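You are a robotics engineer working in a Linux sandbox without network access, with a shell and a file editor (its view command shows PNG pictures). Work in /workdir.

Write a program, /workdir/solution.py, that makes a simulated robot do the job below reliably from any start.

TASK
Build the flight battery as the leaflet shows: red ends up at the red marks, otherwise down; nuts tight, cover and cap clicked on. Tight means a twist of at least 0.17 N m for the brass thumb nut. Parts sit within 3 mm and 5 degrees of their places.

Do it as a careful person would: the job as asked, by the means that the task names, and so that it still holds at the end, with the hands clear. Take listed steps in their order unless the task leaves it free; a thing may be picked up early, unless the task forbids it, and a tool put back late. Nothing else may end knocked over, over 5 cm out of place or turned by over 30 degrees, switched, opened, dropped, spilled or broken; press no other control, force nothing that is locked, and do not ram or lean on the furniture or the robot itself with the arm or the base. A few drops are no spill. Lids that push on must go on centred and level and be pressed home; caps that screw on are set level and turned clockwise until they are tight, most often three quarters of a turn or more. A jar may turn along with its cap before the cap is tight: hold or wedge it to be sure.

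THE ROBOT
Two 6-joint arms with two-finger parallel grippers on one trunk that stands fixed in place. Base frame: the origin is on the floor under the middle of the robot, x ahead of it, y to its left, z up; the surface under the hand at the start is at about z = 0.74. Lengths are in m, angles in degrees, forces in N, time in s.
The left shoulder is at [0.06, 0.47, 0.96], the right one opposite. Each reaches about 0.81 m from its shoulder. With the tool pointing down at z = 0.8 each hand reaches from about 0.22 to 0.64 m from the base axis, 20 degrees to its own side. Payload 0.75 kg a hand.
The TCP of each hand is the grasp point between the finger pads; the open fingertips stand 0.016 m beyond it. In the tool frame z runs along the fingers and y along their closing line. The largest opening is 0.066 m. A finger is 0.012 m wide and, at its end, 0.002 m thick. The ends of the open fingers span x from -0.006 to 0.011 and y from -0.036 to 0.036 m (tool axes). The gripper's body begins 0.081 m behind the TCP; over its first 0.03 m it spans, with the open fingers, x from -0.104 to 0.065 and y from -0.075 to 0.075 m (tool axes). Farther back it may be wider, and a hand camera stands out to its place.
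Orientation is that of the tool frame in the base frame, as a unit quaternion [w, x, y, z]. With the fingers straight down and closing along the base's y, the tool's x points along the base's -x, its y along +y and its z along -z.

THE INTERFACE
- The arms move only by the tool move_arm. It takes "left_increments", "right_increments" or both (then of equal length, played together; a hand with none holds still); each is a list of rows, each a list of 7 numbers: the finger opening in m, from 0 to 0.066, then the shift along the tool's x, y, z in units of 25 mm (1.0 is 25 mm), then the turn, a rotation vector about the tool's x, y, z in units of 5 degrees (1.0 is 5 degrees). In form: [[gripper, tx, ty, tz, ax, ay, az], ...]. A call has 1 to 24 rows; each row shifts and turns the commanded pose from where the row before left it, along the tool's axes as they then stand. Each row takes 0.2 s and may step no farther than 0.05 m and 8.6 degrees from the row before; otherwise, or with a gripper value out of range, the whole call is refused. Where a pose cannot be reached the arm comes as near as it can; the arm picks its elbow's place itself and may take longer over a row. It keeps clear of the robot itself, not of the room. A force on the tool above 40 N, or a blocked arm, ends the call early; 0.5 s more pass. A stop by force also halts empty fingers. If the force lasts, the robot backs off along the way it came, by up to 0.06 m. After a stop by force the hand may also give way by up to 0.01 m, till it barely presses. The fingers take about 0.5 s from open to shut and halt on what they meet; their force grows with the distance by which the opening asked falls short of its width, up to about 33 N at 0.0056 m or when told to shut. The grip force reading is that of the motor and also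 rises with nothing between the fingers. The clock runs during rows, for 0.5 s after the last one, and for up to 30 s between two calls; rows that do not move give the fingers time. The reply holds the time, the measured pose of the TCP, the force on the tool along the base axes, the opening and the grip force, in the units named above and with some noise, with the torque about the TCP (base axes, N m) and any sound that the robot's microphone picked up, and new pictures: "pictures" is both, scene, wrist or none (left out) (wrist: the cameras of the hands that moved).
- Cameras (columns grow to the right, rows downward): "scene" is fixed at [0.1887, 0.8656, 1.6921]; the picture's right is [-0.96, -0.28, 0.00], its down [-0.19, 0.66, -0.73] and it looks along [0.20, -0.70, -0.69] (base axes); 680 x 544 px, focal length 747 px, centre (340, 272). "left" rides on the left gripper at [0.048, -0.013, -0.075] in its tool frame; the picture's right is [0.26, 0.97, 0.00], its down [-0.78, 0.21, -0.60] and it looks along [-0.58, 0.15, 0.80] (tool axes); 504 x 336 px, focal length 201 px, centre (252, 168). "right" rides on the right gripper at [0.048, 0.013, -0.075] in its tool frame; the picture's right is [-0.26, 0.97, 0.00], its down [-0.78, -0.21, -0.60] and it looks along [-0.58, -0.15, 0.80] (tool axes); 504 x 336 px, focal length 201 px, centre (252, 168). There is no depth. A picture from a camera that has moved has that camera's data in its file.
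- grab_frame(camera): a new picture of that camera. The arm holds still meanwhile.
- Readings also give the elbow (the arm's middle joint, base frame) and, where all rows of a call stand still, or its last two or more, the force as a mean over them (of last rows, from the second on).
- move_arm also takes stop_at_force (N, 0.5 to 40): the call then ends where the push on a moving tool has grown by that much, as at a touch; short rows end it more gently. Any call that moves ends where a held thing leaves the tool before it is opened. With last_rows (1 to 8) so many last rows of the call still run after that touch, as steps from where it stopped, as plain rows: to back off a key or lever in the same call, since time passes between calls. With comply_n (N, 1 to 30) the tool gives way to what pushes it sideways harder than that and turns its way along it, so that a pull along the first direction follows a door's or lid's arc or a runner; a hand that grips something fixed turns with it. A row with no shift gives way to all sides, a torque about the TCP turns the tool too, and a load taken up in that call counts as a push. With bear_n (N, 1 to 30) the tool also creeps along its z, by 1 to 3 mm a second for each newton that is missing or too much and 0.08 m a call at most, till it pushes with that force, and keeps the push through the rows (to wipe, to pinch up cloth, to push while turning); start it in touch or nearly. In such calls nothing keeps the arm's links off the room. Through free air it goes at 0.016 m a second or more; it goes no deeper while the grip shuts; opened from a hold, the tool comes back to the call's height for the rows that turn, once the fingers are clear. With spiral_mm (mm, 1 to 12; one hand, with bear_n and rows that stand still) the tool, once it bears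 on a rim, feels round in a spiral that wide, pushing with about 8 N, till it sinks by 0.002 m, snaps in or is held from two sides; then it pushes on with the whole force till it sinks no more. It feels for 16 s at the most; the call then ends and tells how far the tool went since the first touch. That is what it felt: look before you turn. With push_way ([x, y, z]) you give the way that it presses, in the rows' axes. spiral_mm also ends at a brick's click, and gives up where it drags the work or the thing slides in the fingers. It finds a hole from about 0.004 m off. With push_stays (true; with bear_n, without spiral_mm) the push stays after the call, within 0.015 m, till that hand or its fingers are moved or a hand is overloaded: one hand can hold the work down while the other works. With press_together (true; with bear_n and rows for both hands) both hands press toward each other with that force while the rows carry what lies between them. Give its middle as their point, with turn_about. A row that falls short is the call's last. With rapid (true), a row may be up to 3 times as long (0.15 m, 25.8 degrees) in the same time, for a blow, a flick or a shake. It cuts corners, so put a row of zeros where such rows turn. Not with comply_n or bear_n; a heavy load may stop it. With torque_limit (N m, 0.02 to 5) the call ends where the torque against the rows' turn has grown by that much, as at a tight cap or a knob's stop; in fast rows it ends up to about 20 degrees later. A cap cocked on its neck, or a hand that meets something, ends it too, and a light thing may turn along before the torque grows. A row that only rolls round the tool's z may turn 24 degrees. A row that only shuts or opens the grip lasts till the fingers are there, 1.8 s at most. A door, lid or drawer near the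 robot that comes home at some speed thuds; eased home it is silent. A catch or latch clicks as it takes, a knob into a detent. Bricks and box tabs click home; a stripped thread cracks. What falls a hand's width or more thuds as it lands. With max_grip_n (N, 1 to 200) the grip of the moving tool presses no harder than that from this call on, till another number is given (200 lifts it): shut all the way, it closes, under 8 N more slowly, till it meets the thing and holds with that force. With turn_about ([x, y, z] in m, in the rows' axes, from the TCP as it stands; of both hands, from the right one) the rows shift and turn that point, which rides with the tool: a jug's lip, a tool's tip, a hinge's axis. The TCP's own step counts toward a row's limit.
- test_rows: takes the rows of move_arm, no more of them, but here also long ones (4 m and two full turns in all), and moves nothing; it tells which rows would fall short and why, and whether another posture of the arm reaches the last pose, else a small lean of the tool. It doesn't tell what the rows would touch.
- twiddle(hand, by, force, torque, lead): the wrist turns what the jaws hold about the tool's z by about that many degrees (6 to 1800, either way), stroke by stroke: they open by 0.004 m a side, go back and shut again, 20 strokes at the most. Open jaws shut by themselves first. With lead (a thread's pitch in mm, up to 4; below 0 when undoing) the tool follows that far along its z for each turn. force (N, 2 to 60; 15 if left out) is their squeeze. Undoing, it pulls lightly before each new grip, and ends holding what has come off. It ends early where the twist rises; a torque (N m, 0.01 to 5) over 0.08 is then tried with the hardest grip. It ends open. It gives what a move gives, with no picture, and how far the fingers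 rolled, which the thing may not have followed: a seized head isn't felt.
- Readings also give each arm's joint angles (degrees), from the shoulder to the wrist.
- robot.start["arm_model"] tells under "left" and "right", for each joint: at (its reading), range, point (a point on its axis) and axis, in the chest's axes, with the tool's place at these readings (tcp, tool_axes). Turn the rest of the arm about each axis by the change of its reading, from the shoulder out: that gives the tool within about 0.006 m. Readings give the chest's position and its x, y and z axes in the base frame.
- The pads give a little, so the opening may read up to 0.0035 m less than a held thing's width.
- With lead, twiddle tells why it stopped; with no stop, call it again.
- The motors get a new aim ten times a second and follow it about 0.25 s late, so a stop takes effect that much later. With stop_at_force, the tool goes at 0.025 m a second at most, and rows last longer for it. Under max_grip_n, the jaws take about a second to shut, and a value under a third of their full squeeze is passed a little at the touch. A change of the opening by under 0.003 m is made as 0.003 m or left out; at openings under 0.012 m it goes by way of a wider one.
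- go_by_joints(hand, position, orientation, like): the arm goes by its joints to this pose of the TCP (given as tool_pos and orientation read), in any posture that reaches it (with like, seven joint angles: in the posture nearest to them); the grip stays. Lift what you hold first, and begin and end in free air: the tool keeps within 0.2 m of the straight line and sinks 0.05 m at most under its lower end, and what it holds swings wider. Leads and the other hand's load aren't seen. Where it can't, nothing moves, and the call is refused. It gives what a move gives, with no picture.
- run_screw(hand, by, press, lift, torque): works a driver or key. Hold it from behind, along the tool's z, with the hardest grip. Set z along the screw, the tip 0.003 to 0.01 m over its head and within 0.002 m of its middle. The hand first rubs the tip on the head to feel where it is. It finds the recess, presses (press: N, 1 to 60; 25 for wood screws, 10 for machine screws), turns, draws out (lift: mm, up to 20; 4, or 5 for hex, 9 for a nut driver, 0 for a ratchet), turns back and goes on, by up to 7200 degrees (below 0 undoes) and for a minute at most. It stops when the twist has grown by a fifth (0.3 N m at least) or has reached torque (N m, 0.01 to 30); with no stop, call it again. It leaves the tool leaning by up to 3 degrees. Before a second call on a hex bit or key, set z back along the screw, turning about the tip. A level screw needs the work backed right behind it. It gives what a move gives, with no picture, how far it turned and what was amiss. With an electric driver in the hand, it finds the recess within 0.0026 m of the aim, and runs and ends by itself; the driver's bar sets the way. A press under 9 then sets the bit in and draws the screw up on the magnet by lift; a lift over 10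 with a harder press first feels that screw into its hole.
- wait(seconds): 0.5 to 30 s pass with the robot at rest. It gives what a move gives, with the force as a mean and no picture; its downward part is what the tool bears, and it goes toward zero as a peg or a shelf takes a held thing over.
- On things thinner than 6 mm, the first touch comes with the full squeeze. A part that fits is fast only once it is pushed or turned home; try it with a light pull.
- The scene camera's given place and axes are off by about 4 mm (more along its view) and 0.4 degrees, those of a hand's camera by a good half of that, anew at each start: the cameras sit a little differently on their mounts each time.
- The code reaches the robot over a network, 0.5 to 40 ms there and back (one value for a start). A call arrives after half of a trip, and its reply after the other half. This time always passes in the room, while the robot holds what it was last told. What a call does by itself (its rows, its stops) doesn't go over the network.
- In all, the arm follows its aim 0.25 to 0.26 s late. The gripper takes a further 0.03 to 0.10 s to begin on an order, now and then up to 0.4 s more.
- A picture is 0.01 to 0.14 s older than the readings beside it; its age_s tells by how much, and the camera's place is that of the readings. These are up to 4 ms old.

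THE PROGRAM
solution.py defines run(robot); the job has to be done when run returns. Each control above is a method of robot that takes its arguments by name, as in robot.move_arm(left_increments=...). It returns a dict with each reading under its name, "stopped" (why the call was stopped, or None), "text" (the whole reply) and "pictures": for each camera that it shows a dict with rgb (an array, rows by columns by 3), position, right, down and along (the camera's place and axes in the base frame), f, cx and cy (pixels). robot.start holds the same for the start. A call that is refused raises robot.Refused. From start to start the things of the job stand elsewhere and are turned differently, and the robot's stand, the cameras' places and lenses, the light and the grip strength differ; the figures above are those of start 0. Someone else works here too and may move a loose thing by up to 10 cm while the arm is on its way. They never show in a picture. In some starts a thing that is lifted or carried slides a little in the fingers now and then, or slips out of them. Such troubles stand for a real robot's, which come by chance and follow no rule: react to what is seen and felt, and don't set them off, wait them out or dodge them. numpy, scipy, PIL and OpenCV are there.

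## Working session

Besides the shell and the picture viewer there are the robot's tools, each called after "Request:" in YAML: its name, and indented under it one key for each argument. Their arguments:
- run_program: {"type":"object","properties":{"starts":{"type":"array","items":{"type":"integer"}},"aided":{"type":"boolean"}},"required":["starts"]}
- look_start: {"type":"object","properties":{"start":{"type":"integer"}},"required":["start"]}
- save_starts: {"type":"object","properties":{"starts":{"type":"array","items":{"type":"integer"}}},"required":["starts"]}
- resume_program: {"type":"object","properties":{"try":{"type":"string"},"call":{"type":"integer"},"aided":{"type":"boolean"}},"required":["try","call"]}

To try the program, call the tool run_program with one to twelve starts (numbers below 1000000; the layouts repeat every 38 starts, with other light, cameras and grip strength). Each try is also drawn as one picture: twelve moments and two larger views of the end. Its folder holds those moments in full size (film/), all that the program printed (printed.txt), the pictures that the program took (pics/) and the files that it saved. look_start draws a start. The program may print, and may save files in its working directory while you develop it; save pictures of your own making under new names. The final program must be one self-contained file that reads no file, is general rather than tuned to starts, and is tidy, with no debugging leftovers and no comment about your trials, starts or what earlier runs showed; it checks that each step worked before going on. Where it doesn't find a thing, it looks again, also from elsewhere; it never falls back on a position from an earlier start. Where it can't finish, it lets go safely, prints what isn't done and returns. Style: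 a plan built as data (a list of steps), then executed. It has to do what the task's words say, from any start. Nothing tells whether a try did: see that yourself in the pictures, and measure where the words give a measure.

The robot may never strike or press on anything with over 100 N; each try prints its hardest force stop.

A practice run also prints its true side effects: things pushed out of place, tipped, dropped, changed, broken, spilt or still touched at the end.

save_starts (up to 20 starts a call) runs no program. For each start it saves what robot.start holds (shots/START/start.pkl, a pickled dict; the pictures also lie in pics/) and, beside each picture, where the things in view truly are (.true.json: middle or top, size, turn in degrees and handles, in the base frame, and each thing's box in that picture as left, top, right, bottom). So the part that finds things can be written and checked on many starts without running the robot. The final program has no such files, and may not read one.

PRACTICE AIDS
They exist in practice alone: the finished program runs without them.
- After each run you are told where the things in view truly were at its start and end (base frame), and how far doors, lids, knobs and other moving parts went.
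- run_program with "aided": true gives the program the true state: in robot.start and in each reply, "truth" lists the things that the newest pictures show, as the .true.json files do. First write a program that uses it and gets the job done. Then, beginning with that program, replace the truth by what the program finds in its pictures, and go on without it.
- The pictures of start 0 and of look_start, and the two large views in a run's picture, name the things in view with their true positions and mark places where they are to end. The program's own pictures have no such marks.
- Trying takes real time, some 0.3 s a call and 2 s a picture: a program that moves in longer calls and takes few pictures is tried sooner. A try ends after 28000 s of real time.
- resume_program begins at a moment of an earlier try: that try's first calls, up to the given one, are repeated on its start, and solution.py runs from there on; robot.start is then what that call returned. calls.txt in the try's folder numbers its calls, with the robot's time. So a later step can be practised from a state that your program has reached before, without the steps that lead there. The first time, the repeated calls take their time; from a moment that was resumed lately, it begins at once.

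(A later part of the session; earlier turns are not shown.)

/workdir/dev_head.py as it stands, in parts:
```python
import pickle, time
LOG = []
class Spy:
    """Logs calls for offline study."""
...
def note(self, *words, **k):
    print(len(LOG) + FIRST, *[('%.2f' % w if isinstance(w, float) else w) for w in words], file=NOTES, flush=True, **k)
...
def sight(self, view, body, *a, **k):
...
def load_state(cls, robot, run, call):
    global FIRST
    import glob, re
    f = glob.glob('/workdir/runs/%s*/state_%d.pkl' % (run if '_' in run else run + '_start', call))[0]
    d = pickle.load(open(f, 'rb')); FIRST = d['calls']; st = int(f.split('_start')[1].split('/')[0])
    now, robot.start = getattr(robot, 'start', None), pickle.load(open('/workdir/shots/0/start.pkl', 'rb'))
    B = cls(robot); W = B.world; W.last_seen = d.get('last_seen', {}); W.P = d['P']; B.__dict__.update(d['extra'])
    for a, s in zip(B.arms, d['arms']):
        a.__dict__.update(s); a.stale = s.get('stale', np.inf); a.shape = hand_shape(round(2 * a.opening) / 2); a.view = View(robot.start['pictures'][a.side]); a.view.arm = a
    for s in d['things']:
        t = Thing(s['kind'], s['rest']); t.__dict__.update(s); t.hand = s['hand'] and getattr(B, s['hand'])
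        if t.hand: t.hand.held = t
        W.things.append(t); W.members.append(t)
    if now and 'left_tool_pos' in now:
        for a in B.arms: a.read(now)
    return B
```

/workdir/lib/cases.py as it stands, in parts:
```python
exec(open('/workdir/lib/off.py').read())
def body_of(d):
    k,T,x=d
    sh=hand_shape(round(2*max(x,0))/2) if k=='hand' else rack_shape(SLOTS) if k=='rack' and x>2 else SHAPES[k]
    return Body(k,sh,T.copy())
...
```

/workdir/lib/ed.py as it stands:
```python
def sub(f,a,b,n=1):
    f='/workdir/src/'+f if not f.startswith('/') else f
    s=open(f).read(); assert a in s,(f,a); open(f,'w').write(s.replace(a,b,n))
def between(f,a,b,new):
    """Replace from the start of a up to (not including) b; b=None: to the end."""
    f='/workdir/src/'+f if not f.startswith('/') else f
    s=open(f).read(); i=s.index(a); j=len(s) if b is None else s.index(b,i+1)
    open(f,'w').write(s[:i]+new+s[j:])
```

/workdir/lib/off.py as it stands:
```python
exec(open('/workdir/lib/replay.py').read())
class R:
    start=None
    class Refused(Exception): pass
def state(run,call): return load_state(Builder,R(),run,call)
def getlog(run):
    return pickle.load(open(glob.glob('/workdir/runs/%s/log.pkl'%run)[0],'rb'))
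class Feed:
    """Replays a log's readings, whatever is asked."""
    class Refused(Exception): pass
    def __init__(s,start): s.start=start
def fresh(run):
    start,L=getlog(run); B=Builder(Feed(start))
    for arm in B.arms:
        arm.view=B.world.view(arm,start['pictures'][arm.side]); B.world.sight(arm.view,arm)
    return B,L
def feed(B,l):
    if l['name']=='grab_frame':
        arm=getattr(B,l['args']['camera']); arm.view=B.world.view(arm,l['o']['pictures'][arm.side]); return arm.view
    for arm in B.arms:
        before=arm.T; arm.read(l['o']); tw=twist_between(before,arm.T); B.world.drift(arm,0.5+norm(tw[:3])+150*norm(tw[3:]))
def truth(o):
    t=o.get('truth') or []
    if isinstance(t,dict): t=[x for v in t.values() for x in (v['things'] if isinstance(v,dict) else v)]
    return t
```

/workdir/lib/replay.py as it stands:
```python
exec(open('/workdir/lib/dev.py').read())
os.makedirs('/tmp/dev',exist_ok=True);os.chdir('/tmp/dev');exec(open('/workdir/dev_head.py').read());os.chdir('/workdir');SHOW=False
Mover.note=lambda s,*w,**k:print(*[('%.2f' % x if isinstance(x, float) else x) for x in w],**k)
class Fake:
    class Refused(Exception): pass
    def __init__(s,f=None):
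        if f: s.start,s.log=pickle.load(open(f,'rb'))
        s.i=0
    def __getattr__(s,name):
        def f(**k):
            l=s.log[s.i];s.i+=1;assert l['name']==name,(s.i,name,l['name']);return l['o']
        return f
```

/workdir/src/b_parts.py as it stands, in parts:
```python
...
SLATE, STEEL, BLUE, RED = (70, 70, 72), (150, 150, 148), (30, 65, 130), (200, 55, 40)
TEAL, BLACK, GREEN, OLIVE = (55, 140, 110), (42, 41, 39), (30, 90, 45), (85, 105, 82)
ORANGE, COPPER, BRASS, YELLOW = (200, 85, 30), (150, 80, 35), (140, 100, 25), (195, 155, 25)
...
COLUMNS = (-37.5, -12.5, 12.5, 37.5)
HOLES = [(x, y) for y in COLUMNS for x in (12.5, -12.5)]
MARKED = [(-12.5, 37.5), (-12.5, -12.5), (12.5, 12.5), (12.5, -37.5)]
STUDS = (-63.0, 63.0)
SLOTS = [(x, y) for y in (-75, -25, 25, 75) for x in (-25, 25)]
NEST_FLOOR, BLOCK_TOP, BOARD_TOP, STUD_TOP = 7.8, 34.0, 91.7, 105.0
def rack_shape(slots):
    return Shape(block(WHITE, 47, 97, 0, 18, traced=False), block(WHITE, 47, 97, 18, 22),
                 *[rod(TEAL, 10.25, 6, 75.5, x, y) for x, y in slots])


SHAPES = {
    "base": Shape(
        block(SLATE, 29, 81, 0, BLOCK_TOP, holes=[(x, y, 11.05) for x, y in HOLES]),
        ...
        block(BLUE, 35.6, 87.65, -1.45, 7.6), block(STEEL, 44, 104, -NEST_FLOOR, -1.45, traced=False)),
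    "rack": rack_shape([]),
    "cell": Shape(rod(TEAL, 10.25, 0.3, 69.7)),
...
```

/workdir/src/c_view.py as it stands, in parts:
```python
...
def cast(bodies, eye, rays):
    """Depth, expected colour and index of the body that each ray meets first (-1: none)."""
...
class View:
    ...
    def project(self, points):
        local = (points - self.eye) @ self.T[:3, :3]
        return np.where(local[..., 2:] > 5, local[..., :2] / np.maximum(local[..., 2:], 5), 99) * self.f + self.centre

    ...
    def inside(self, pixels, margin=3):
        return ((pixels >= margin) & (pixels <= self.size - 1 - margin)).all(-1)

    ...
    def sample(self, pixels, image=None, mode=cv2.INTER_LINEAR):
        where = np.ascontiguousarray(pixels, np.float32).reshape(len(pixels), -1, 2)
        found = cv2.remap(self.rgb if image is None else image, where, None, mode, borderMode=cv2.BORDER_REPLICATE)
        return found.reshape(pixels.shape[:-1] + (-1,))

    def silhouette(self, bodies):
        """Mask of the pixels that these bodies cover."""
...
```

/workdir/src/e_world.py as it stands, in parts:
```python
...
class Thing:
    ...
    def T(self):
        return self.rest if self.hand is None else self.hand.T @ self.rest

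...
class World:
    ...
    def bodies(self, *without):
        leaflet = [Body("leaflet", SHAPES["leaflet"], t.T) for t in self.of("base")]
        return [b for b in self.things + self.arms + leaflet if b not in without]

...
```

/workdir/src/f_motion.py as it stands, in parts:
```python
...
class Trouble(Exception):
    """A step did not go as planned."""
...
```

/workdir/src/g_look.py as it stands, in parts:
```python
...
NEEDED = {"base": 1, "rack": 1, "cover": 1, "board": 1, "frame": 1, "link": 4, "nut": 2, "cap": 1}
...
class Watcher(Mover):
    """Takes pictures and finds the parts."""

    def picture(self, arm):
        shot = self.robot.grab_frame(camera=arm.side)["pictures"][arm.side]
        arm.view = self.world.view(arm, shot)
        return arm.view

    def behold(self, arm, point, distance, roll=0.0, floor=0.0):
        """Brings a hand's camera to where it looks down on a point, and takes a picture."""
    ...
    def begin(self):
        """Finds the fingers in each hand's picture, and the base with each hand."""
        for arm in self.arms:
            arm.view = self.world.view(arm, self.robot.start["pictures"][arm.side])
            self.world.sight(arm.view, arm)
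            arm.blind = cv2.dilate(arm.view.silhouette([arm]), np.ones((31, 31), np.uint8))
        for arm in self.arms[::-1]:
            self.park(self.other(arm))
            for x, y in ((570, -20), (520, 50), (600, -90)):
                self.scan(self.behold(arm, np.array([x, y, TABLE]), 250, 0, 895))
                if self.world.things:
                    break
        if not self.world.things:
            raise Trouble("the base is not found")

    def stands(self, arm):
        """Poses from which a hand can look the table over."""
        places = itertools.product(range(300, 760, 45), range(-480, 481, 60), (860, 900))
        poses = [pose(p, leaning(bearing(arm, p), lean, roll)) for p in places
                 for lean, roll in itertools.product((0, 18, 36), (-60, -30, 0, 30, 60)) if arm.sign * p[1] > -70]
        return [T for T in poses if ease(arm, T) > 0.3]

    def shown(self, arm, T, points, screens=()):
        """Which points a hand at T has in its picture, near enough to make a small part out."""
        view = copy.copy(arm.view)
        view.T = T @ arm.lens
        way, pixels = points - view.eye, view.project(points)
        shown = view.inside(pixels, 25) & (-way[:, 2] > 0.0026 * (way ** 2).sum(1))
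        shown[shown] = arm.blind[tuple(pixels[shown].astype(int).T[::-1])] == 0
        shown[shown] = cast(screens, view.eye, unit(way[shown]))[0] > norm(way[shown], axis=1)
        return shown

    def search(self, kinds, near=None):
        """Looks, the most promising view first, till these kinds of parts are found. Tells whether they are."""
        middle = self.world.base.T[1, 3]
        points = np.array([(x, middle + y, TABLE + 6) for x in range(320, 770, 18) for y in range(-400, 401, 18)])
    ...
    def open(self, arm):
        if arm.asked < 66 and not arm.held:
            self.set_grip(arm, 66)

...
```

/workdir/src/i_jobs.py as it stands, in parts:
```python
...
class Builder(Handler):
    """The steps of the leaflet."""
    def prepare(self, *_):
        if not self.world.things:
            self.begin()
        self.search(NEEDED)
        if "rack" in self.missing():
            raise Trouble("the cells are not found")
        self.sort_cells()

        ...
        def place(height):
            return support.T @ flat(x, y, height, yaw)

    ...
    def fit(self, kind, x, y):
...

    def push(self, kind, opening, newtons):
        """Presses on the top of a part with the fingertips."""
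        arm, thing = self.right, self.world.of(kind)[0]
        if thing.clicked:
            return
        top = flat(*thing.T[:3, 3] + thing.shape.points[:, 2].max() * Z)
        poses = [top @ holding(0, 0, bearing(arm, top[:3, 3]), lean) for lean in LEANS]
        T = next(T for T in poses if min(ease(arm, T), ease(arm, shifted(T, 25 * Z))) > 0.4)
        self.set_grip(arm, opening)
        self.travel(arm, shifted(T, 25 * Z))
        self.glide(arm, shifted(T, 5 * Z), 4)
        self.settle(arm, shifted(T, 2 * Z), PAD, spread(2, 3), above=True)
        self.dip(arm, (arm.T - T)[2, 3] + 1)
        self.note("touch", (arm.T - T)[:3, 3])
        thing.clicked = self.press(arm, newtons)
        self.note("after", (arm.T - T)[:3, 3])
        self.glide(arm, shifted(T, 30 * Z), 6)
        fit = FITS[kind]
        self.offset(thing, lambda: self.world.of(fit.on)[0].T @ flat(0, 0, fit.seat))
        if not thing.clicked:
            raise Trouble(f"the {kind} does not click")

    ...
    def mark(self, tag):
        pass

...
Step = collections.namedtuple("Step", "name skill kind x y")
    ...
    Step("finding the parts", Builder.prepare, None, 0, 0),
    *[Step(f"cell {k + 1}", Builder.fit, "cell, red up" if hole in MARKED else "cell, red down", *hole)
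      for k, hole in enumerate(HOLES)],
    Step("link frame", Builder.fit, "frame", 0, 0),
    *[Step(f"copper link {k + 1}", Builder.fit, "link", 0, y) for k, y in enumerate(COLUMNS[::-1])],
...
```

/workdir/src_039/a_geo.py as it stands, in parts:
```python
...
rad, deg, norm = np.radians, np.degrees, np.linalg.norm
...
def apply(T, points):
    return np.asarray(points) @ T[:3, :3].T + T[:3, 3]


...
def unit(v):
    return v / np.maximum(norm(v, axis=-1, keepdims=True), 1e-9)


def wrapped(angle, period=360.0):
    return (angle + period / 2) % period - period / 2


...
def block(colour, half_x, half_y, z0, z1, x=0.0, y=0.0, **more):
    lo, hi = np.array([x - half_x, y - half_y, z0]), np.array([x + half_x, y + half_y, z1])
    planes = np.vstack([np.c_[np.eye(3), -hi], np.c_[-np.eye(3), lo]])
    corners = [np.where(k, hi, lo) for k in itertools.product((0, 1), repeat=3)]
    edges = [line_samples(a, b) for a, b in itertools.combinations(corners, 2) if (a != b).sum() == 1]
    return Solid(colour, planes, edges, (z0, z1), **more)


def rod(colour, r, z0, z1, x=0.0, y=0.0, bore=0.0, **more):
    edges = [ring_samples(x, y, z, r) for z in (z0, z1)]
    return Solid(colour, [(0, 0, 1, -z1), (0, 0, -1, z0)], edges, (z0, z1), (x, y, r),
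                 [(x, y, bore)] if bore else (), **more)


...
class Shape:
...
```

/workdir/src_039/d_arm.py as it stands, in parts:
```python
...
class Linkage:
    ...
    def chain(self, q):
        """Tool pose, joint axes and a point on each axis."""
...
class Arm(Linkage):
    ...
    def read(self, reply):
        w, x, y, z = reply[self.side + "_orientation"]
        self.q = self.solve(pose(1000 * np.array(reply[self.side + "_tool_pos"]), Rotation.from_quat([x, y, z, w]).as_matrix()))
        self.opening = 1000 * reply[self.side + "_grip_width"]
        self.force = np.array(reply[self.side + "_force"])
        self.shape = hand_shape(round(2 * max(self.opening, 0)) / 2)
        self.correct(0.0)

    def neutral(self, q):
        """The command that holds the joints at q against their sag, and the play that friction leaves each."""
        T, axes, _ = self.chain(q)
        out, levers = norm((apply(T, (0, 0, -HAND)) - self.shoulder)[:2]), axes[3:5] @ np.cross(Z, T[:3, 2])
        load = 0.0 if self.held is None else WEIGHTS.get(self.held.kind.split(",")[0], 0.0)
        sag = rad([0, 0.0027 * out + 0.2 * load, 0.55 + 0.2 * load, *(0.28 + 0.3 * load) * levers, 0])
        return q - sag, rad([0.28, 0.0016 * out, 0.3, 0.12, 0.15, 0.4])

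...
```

```bash
cd /workdir && cat > check.py <<'E'
"""True pose of every listed part at the end (aided runs), against its place."""
exec(open('/workdir/lib/off.py').read())
NOM={'round cell':786.4,'link frame':829.2,'copper link':830.2,'balance board':854.2,'brass thumb nut':847,'battery cover':821.8,'connector cap':870}
for f in sorted(glob.glob('runs/%s_*'%sys.argv[1]),key=lambda f:int(f.split('start')[1])):
    if not os.path.exists(f+'/log.pkl'): continue
    start,L=getlog(f.split('/')[1]); ts=[t for t in truth(L[-1]['o']) if t['name'] in NOM]
    cells=[1000*np.array(t['centre']) for t in ts if t['name']=='round cell' and t['centre'][0]>.55 and abs(t['centre'][1]+.03)<.06]
    if len(cells)<8: print(f.split('/')[1],len(cells),'cells'); continue
    base=np.mean(cells,0); bad=[]
    for t in ts:
        p=1000*np.array(t['centre']); d=p-base
        places={'round cell':HOLES,'copper link':[(0,y) for y in COLUMNS],'brass thumb nut':[(0,y) for y in STUDS]}.get(t['name'],[(0,0)])
        k=min(places,key=lambda q:norm(d[:2]-q)); v=np.r_[d[:2]-k,p[2]-NOM[t['name']],t.get('tilt',0)%180]
        up=t['name']=='round cell' and (t.get('tilt',0)>90)
        if t['name']=='round cell': v[3]=min(v[3],180-v[3]); 
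        if norm(v[:2])>2.3 or abs(v[2])>1.2 or v[3]>3: bad.append('%s%s %s'%(t['name'].split()[-1],k,np.round(v,0)))
    print(f.split('/')[1],len(ts),'parts',*bad)
E
python3 check.py 039; python3 - <<'E'
exec(open('/workdir/lib/off.py').read())
start,L=getlog('039_start0')
for t in truth(L[-1]['o']): print(t)
E
```

```text
039_start0 16 parts
039_start1 16 parts
039_start3 16 parts
039_start4 0 cells
039_start5 0 cells
039_start6 7 cells
039_start7 0 cells
039_start8 16 parts nut(0, 63.0) [-110.  -30. -100.    0.] nut(0, -63.0) [-112.   35. -100.    0.]
039_start9 0 cells
039_start10 0 cells
039_start11 16 parts nut(0, 63.0) [-0.  0.  6.  0.] nut(0, -63.0) [ 160. -248. -100.    0.] cover(0, 0) [  66. -212.  -42.    0.]
039_start12 0 cells
{'name': 'round cell', 'centre': [0.586, -0.068, 0.786], 'size': [0.021, 0.021, 0.07], 'yaw': 146.0, 'tilt': 0, 'foot_top_z': [0.751, 0.821]}
{'name': 'round cell', 'centre': [0.562, -0.043, 0.786], 'size': [0.021, 0.021, 0.07], 'yaw': -173.0, 'tilt': 0, 'foot_top_z': [0.751, 0.821]}
{'name': 'round cell', 'centre': [0.562, -0.068, 0.786], 'size': [0.021, 0.021, 0.07], 'yaw': 150.0, 'tilt': 180, 'foot_top_z': [0.751, 0.821]}
{'name': 'round cell', 'centre': [0.587, -0.018, 0.786], 'size': [0.021, 0.021, 0.07], 'yaw': -173.0, 'tilt': 0, 'foot_top_z': [0.751, 0.821]}
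{'name': 'round cell', 'centre': [0.587, -0.043, 0.786], 'size': [0.021, 0.021, 0.07], 'yaw': 42.0, 'tilt': 180, 'foot_top_z': [0.751, 0.821]}
{'name': 'round cell', 'centre': [0.561, -0.018, 0.786], 'size': [0.021, 0.021, 0.07], 'yaw': 164.0, 'tilt': 180, 'foot_top_z': [0.751, 0.821]}
{'name': 'round cell', 'centre': [0.562, 0.007, 0.786], 'size': [0.021, 0.021, 0.07], 'yaw': -161.0, 'tilt': 0, 'foot_top_z': [0.751, 0.821]}
{'name': 'round cell', 'centre': [0.587, 0.006, 0.786], 'size': [0.021, 0.021, 0.07], 'yaw': 150.0, 'tilt': 180, 'foot_top_z': [0.751, 0.821]}
{'name': 'link frame', 'centre': [0.574, -0.03, 0.829], 'size': [0.148, 0.049, 0.017], 'yaw': -90.0, 'tilt': 0, 'foot_top_z': [0.821, 0.838]}
{'name': 'copper link', 'centre': [0.574, -0.068, 0.83], 'size': [0.016, 0.041, 0.013], 'yaw': -90.0, 'tilt': 0, 'foot_top_z': [0.824, 0.837]}
{'name': 'copper link', 'centre': [0.574, 0.008, 0.83], 'size': [0.016, 0.041, 0.013], 'yaw': -90.0, 'tilt': 0, 'foot_top_z': [0.824, 0.837]}
{'name': 'copper link', 'centre': [0.574, -0.043, 0.83], 'size': [0.016, 0.041, 0.013], 'yaw': -91.0, 'tilt': 0, 'foot_top_z': [0.824, 0.837]}
{'name': 'copper link', 'centre': [0.574, -0.017, 0.83], 'size': [0.016, 0.041, 0.013], 'yaw': -91.0, 'tilt': 0, 'foot_top_z': [0.824, 0.837]}
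{'name': 'balance board', 'centre': [0.575, -0.03, 0.854], 'size': [0.148, 0.044, 0.033], 'yaw': -90.0, 'tilt': 0, 'foot_top_z': [0.838, 0.871]}
{'name': 'brass thumb nut', 'centre': [0.574, 0.032, 0.847], 'size': [0.025, 0.025, 0.014], 'yaw': 108.0, 'tilt': 0, 'foot_top_z': [0.84, 0.854]}
{'name': 'brass thumb nut', 'centre': [0.574, -0.094, 0.847], 'size': [0.025, 0.025, 0.014], 'yaw': -62.0, 'tilt': 0, 'foot_top_z': [0.84, 0.854]}
```

```bash
cd /workdir && python3 - <<'E'
exec(open('/workdir/lib/ed.py').read())
sub('/workdir/check.py',"        if t['name']=='round cell': v[3]=min(v[3],180-v[3]); ","""        if t['name']=='round cell':
            v[3]=t['tilt'] if k in MARKED else 180-t['tilt']
        else: v[3]=max(t['tilt'],abs(wrapped(t['yaw']+90,180)) if 'nut' not in t['name'] and 'cap' not in t['name'] else 0)""")
E
python3 check.py 039 | head -3; cat > slides.py <<'E'
import re,glob,sys
import numpy as np
for f in sorted(glob.glob('runs/%s_*/notes.txt'%sys.argv[1])):
    for l in open(f):
        m=re.search(r'(\d+) (cell, red \w+|\w+) ([\d.]+) \[(\w+), (\w+)\] \S+ \S+ \[(.*?)\] \[(.*?)\]',l)
        if m:
            a,b=np.array(m[6].split(),float),np.array(m[7].split(),float)
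            if np.linalg.norm(a)>2.6 or np.linalg.norm(b)>4: print(f.split('/')[1],m[0])
E
python3 slides.py 039; grep -h "gone\|forget" runs/039_start{0,1,3,6,8,11}/notes.txt
```

```text
039_start0 16 parts
039_start1 16 parts
039_start3 16 parts
039_start0 811 cover 1.00 [True, None] 0.70 None [ 0.22 11.38 -1.47] [-8.34 -0.07  0.36]
039_start0 880 cap 1.00 [True, True] 0.78 0.97 [-2.97 -0.25 -0.33] [ 1.24  0.61 -0.96]
039_start11 261 cell, red up 1.00 [True, True] 0.79 1.00 [-2.86  0.82  3.24] [-0.48 -3.42  0.44]
039_start11 514 link 1.00 [True, None] 0.60 None [-1.38  0.26  2.33] [-1.44 -5.44  2.34]
039_start3 95 cell, red down 1.00 [True, True] 0.89 0.91 [-2.91  1.29  3.2 ] [-0.59 -4.03  0.76]
039_start3 465 link 2.50 [True, None] 0.62 None [-3.55 -0.03  3.84] [-0.65 -7.48  1.23]
039_start8 146 cell, red up 1.00 [True, True] 0.71 0.98 [-6.   -2.48  5.85] [ 1.73 -8.22 -1.55]
039_start8 466 link 5 [True, None] 0.61 None [-0.28 -0.3  -7.57] [ -1.35 -29.31   2.84]
039_start8 574 link 5 [True, None] 0.60 None [-5.48 -0.02 12.34] [ 0.64  5.81 -0.65]
388 gone link 0.01 0.02
393 forget nut [ 413.15 -297.03  740.  ]
17 forget link [ 396.36 -237.05  739.99]
```

```bash
cd /workdir && python3 - <<'E'
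exec(open('/workdir/lib/ed.py').read())
sub('b_parts.py','''MARKED = [(-12.5, 37.5), (-12.5, -12.5), (12.5, 12.5), (12.5, -37.5)]
''','')
between('b_parts.py','''SHAPES = {
    "base": Shape(''','''    "rack": rack_shape([]),''','''def base_shape(marked):
    return Shape(
        block(SLATE, 29, 81, 0, BLOCK_TOP, holes=[(x, y, 11.05) for x, y in HOLES]),
        block(BLACK, 25, 50, 7, 7.8, traced=False),
        *[rod(COPPER, 7.5, 7, 8, x, y, traced=False) for x, y in HOLES],
        *[block(RED, 2.8, 8, 26.5, BLOCK_TOP + 0.25, np.sign(x) * 26.5, y) for x, y in marked],
        *[rod((110, 100, 85), 2.87, 30, 89, 0, y) for y in STUDS],
        *[rod((170, 170, 165), 2.9, 89, STUD_TOP, 0, y, traced=False) for y in STUDS],
        block(BLUE, 35.6, 87.65, -1.45, 7.6), block(STEEL, 44, 104, -NEST_FLOOR, -1.45, traced=False))


SHAPES = {
    "base": base_shape([]),
''')
sub('g_look.py','''        if not self.world.things:
            raise Trouble("the base is not found")
''','''        if not self.world.things:
            raise Trouble("the base is not found")

    def read_marks(self):
        """Finds the holes of the base that have a red mark."""
        world, base, red = self.world, self.world.base, {}
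        for distance, roll in ((190, 0), (210, 30), (210, -30), (240, 60), (240, -60)):
            view = self.behold(self.right, apply(base.T, BLOCK_TOP * Z), distance, roll, 870)
            for x, y in HOLES if world.sight(view, base, 0.5) else ():
                points = apply(base.T, [(np.sign(x) * 26.5, y + along, BLOCK_TOP + 0.3) for along in range(-5, 6)])
                way, pixels = points - view.eye, view.project(points)
                shown = view.inside(pixels) & (cast(world.bodies(), view.eye, unit(way))[0] > norm(way, axis=1) - 2)
                shown[shown] = self.right.blind[tuple(pixels[shown].astype(int).T[::-1])] == 0
                if shown.sum() > 4:
                    colour = np.median(view.sample(pixels[shown]), axis=0)
                    red[x, y] = colour[0] > 1.4 * colour[1]
                    self.note("mark", x, y, colour)
            if len(red) == len(HOLES) and sum(red.values()) == len(HOLES) / 2:
                self.marked = [hole for hole in HOLES if red[hole]]
                base.shape = base_shape(self.marked)
                return
        raise Trouble("the red marks cannot be made out")
''')
sub('i_jobs.py','''        self.search(NEEDED)
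''','''        self.search(NEEDED)
        self.read_marks()
''')
sub('i_jobs.py','''    def push(self, kind''','''    def fit_cell(self, kind, x, y):
        self.fit(kind + (", red up" if (x, y) in self.marked else ", red down"), x, y)

    def push(self, kind''')
sub('i_jobs.py','''    *[Step(f"cell {k + 1}", Builder.fit, "cell, red up" if hole in MARKED else "cell, red down", *hole)
      for k, hole in enumerate(HOLES)],
''','''    *[Step(f"cell {k + 1}", Builder.fit_cell, "cell", *hole) for k, hole in enumerate(HOLES)],
''')
sub('/workdir/dev_head.py',"        W.things.append(t); W.members.append(t)","        W.things.append(t); W.members.append(t)\n        if t.kind == 'base': t.shape = base_shape(getattr(B, 'marked', MARKED))")
sub('/workdir/dev_head.py',"LOG = []","LOG = []\nMARKED = [(-12.5, 37.5), (-12.5, -12.5), (12.5, 12.5), (12.5, -37.5)]")
sub('/workdir/lib/cases.py',"else SHAPES[k]","else BASE if k=='base' else SHAPES[k]")
sub('/workdir/lib/cases.py',"def body_of","BASE=base_shape(MARKED)\ndef body_of")
E
cat > lib/mock.py <<'E'
exec(open('/workdir/lib/off.py').read())
class Mock:
    """Ideal arms that go where they are told; pictures are drawn from a world of bodies."""
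    class Refused(Exception): pass
    def __init__(s,run):
        s.start,L=getlog(run); s.o=dict(s.start); s.n=0; s.draw=None
    def put(s,arm):
        q=arm.aim+(arm.aim-arm.neutral(arm.aim)[0]); T=arm.chain(q)[0]; x,y,z,w=Rotation.from_matrix(T[:3,:3]).as_quat()
        s.o[arm.side+'_tool_pos']=list(T[:3,3]/1000); s.o[arm.side+'_orientation']=[w,x,y,z]; s.o[arm.side+'_grip_width']=arm.asked/1000
    def move_arm(s,**k):
        s.n+=1; s.put(s.B.left if 'left_increments' in k else s.B.right); s.o.update(stopped=None,text=''); return dict(s.o)
    def go_by_joints(s,**k): raise s.Refused()
    def grab_frame(s,camera): return dict(s.o,pictures={camera:s.start['pictures'][camera]})
E
cat > t.py <<'E'
exec(open('lib/mock.py').read())
M=Mock('039_start12'); B=M.B=load_state(Builder,M,'039_start12',227); M.start=getlog('039_start12')[0]
for a in B.arms: a.blind=cv2.dilate(a.view.silhouette([a]), np.ones((31, 31), np.uint8))
for a in B.arms:
    v=B.world.view(a,M.start['pictures'][a.side]); a.blind=cv2.dilate(v.silhouette([a]), np.ones((31, 31), np.uint8)); print(a.blind.mean(), len(B.stands(a)))
B.scan=lambda v:None
t=time.time(); B.search(['cap']); print(time.time()-t,M.n)
E
python3 t.py | cut -c1-100
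```

```text
0.43752362055933486 1840
0.47427721088435376 1895
look right [ 390. -240.  900.] 131 ['link', 'cap']
look left [525. 240. 900.] 126 ['link', 'cap']
look right [390.   0. 900.] 131 ['link', 'cap']
look right [ 525. -360.  900.] 117 ['link', 'cap']
look left [615. 300. 900.] 109 ['link', 'cap']
look right [ 435. -120.  900.] 120 ['link', 'cap']
look left [570. 120. 900.] 101 ['link', 'cap']
look right [ 390. -300.  900.] 119 ['link', 'cap']
look right [ 660. -360.  900.] 74 ['link', 'cap']
look left [435. 240. 900.] 96 ['link', 'cap']
look left [345.  60. 900.] 87 ['link', 'cap']
look right [ 570. -120.  900.] 91 ['link', 'cap']
look left [660. 300. 900.] 70 ['link', 'cap']
look right [ 345. -240.  860.] 105 ['link', 'cap']
look right [ 480. -360.  900.] 97 ['link', 'cap']
look left [525. 300. 900.] 94 ['link', 'cap']
look left [345. 180. 900.] 60 ['link', 'cap']
look left [480.  60. 860.] 105 ['link', 'cap']
look right [ 660. -360.  900.] 63 ['link', 'cap']
look right [615. -60. 900.] 45 ['link', 'cap']
look right [ 435. -180.  900.] 123 ['link', 'cap']
look left [570. 180. 860.] 114 ['link', 'cap']
look right [ 615. -360.  900.] 82 ['link', 'cap']
look left [390.   0. 900.] 121 ['link', 'cap']
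look right [ 345. -300.  900.] 98 ['link', 'cap']
look left [615. 300. 900.] 83 ['link', 'cap']
4.824557065963745 42
```

```bash
cd /workdir && ls && wc -l src/*.py && cat build.sh && cat full.py && cat dev_head.py && cat jobs.py | head -50
```

```text
__pycache__
bench.py
build.sh
cases
check.py
dev_head.py
ex.py
full.py
jobs.py
lib
pics
runs
shots
slides.py
solution.py
src
src_034
src_039
start0
t.py
t1.py
t10.py
t11.py
t12.py
t2.py
t3.py
t4.py
t5.py
t6.py
t7.py
t8.py
t9.py
tools_m.py
v
worst.py
  227 src/a_geo.py
   91 src/b_parts.py
  254 src/c_view.py
  120 src/d_arm.py
  173 src/e_world.py
  219 src/f_motion.py
  207 src/g_look.py
  265 src/h_hand.py
  253 src/i_jobs.py
 1809 total
#!/bin/sh
cd /workdir; cat src/[a-y]_*.py dev_head.py jobs.py $1 > solution.py; python3 -m py_compile solution.py
def run(robot): main(robot, None, lambda B: do(B, PLAN))


import pickle, time
LOG = []
MARKED = [(-12.5, 37.5), (-12.5, -12.5), (12.5, 12.5), (12.5, -37.5)]
class Spy:
    """Logs calls for offline study."""
    def __init__(s, robot): s.r, s.start, s.Refused = robot, robot.start, robot.Refused
    def __getattr__(s, name):
        def f(**k):
            o = getattr(s.r, name)(**k)
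            LOG.append(dict(name=name, args=k, o=o, aims=[a.aim.copy() for a in BENCH.arms]))
            return o
        return f

np.set_printoptions(precision=2, suppress=True, linewidth=200)
NOTES = open('notes.txt', 'w')
def note(self, *words, **k):
    print(len(LOG) + FIRST, *[('%.2f' % w if isinstance(w, float) else w) for w in words], file=NOTES, flush=True, **k)
Mover.note = note
View.surprise = View.share = 0.0
_sight = World.sight
def sight(self, view, body, *a, **k):
    view.fitted = None
    r = _sight(self, view, body, *a, **k)
    if view.fitted is not None and SHOW:
        edges, off, trust = view.fitted
        lo = np.maximum(edges.pixel.min(0) - 14, 0).astype(int); hi = np.minimum(edges.pixel.max(0) + 14, view.size).astype(int)
        s = 400 / max(hi - lo)
        im = cv2.resize((255 * (np.clip(view.rgb[lo[1]:hi[1], lo[0]:hi[0], ::-1], 0, 255) / 255) ** .7).astype('u1'), None, fx=s, fy=s, interpolation=cv2.INTER_CUBIC)
        for p, o, t in zip(edges.pixel, off, trust):
            cv2.circle(im, tuple(np.round(((p + .5 - lo) * s - .5) * 16).astype(int)), 14, (0, 255, 0) if t > .3 and abs(o) < .8 else (0, 0, 255) if t > .3 else (255, 0, 255), -1, cv2.LINE_AA, 4)
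        cv2.imwrite('fit_%04d_%s_%s.jpg' % (len(LOG) + FIRST, view.arm.side[0], body.kind.replace(', red ', '_')), im[::-1, ::-1])
    return r
World.sight = sight
SHOW = False
FIRST = 0
def save_state(B, tag=''):
    W = B.world
    arms = [{k: v for k, v in a.__dict__.items() if k not in ('shape', 'held', 'view')} for a in B.arms]
    things = [dict({k: v for k, v in t.__dict__.items() if k not in ('shape', 'hand')}, hand=t.hand and t.hand.side) for t in W.things]
    extra = {k: v for k, v in B.__dict__.items() if k not in ('robot', 'left', 'right', 'arms', 'world')}
    pickle.dump(dict(P=W.P, arms=arms, things=things, extra=extra, last_seen=W.last_seen, calls=len(LOG) + FIRST), open('state_%d.pkl' % (len(LOG) + FIRST), 'wb'))
    B.note('STATE', tag)
def load_state(cls, robot, run, call):
    global FIRST
    import glob, re
    f = glob.glob('/workdir/runs/%s*/state_%d.pkl' % (run if '_' in run else run + '_start', call))[0]
    d = pickle.load(open(f, 'rb')); FIRST = d['calls']; st = int(f.split('_start')[1].split('/')[0])
    now, robot.start = getattr(robot, 'start', None), pickle.load(open('/workdir/shots/0/start.pkl', 'rb'))
    B = cls(robot); W = B.world; W.last_seen = d.get('last_seen', {}); W.P = d['P']; B.__dict__.update(d['extra'])
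    for a, s in zip(B.arms, d['arms']):
        a.__dict__.update(s); a.stale = s.get('stale', np.inf); a.shape = hand_shape(round(2 * a.opening) / 2); a.view = View(robot.start['pictures'][a.side]); a.view.arm = a
    for s in d['things']:
        t = Thing(s['kind'], s['rest']); t.__dict__.update(s); t.hand = s['hand'] and getattr(B, s['hand'])
        if t.hand: t.hand.held = t
        W.things.append(t); W.members.append(t)
        if t.kind == 'base': t.shape = base_shape(getattr(B, 'marked', MARKED))
    if now and 'left_tool_pos' in now:
        for a in B.arms: a.read(now)
    return B

Builder.mark = save_state
def do(B, steps):
    left = execute(B, steps)
    if left: print('NOT DONE from', left[0].name)

def main(robot, resume, work):
    global BENCH
    robot = Spy(robot); start = robot.start
    BENCH = B = load_state(Builder, robot, *resume) if resume else Builder(robot)
    t = time.process_time()
    try: work(B)
    except Trouble as e: print('TROUBLE', e)
    finally: pickle.dump((start, LOG), open('log.pkl', 'wb')); save_state(B, 'end')
    print(len(LOG), round(time.process_time() - t))
```

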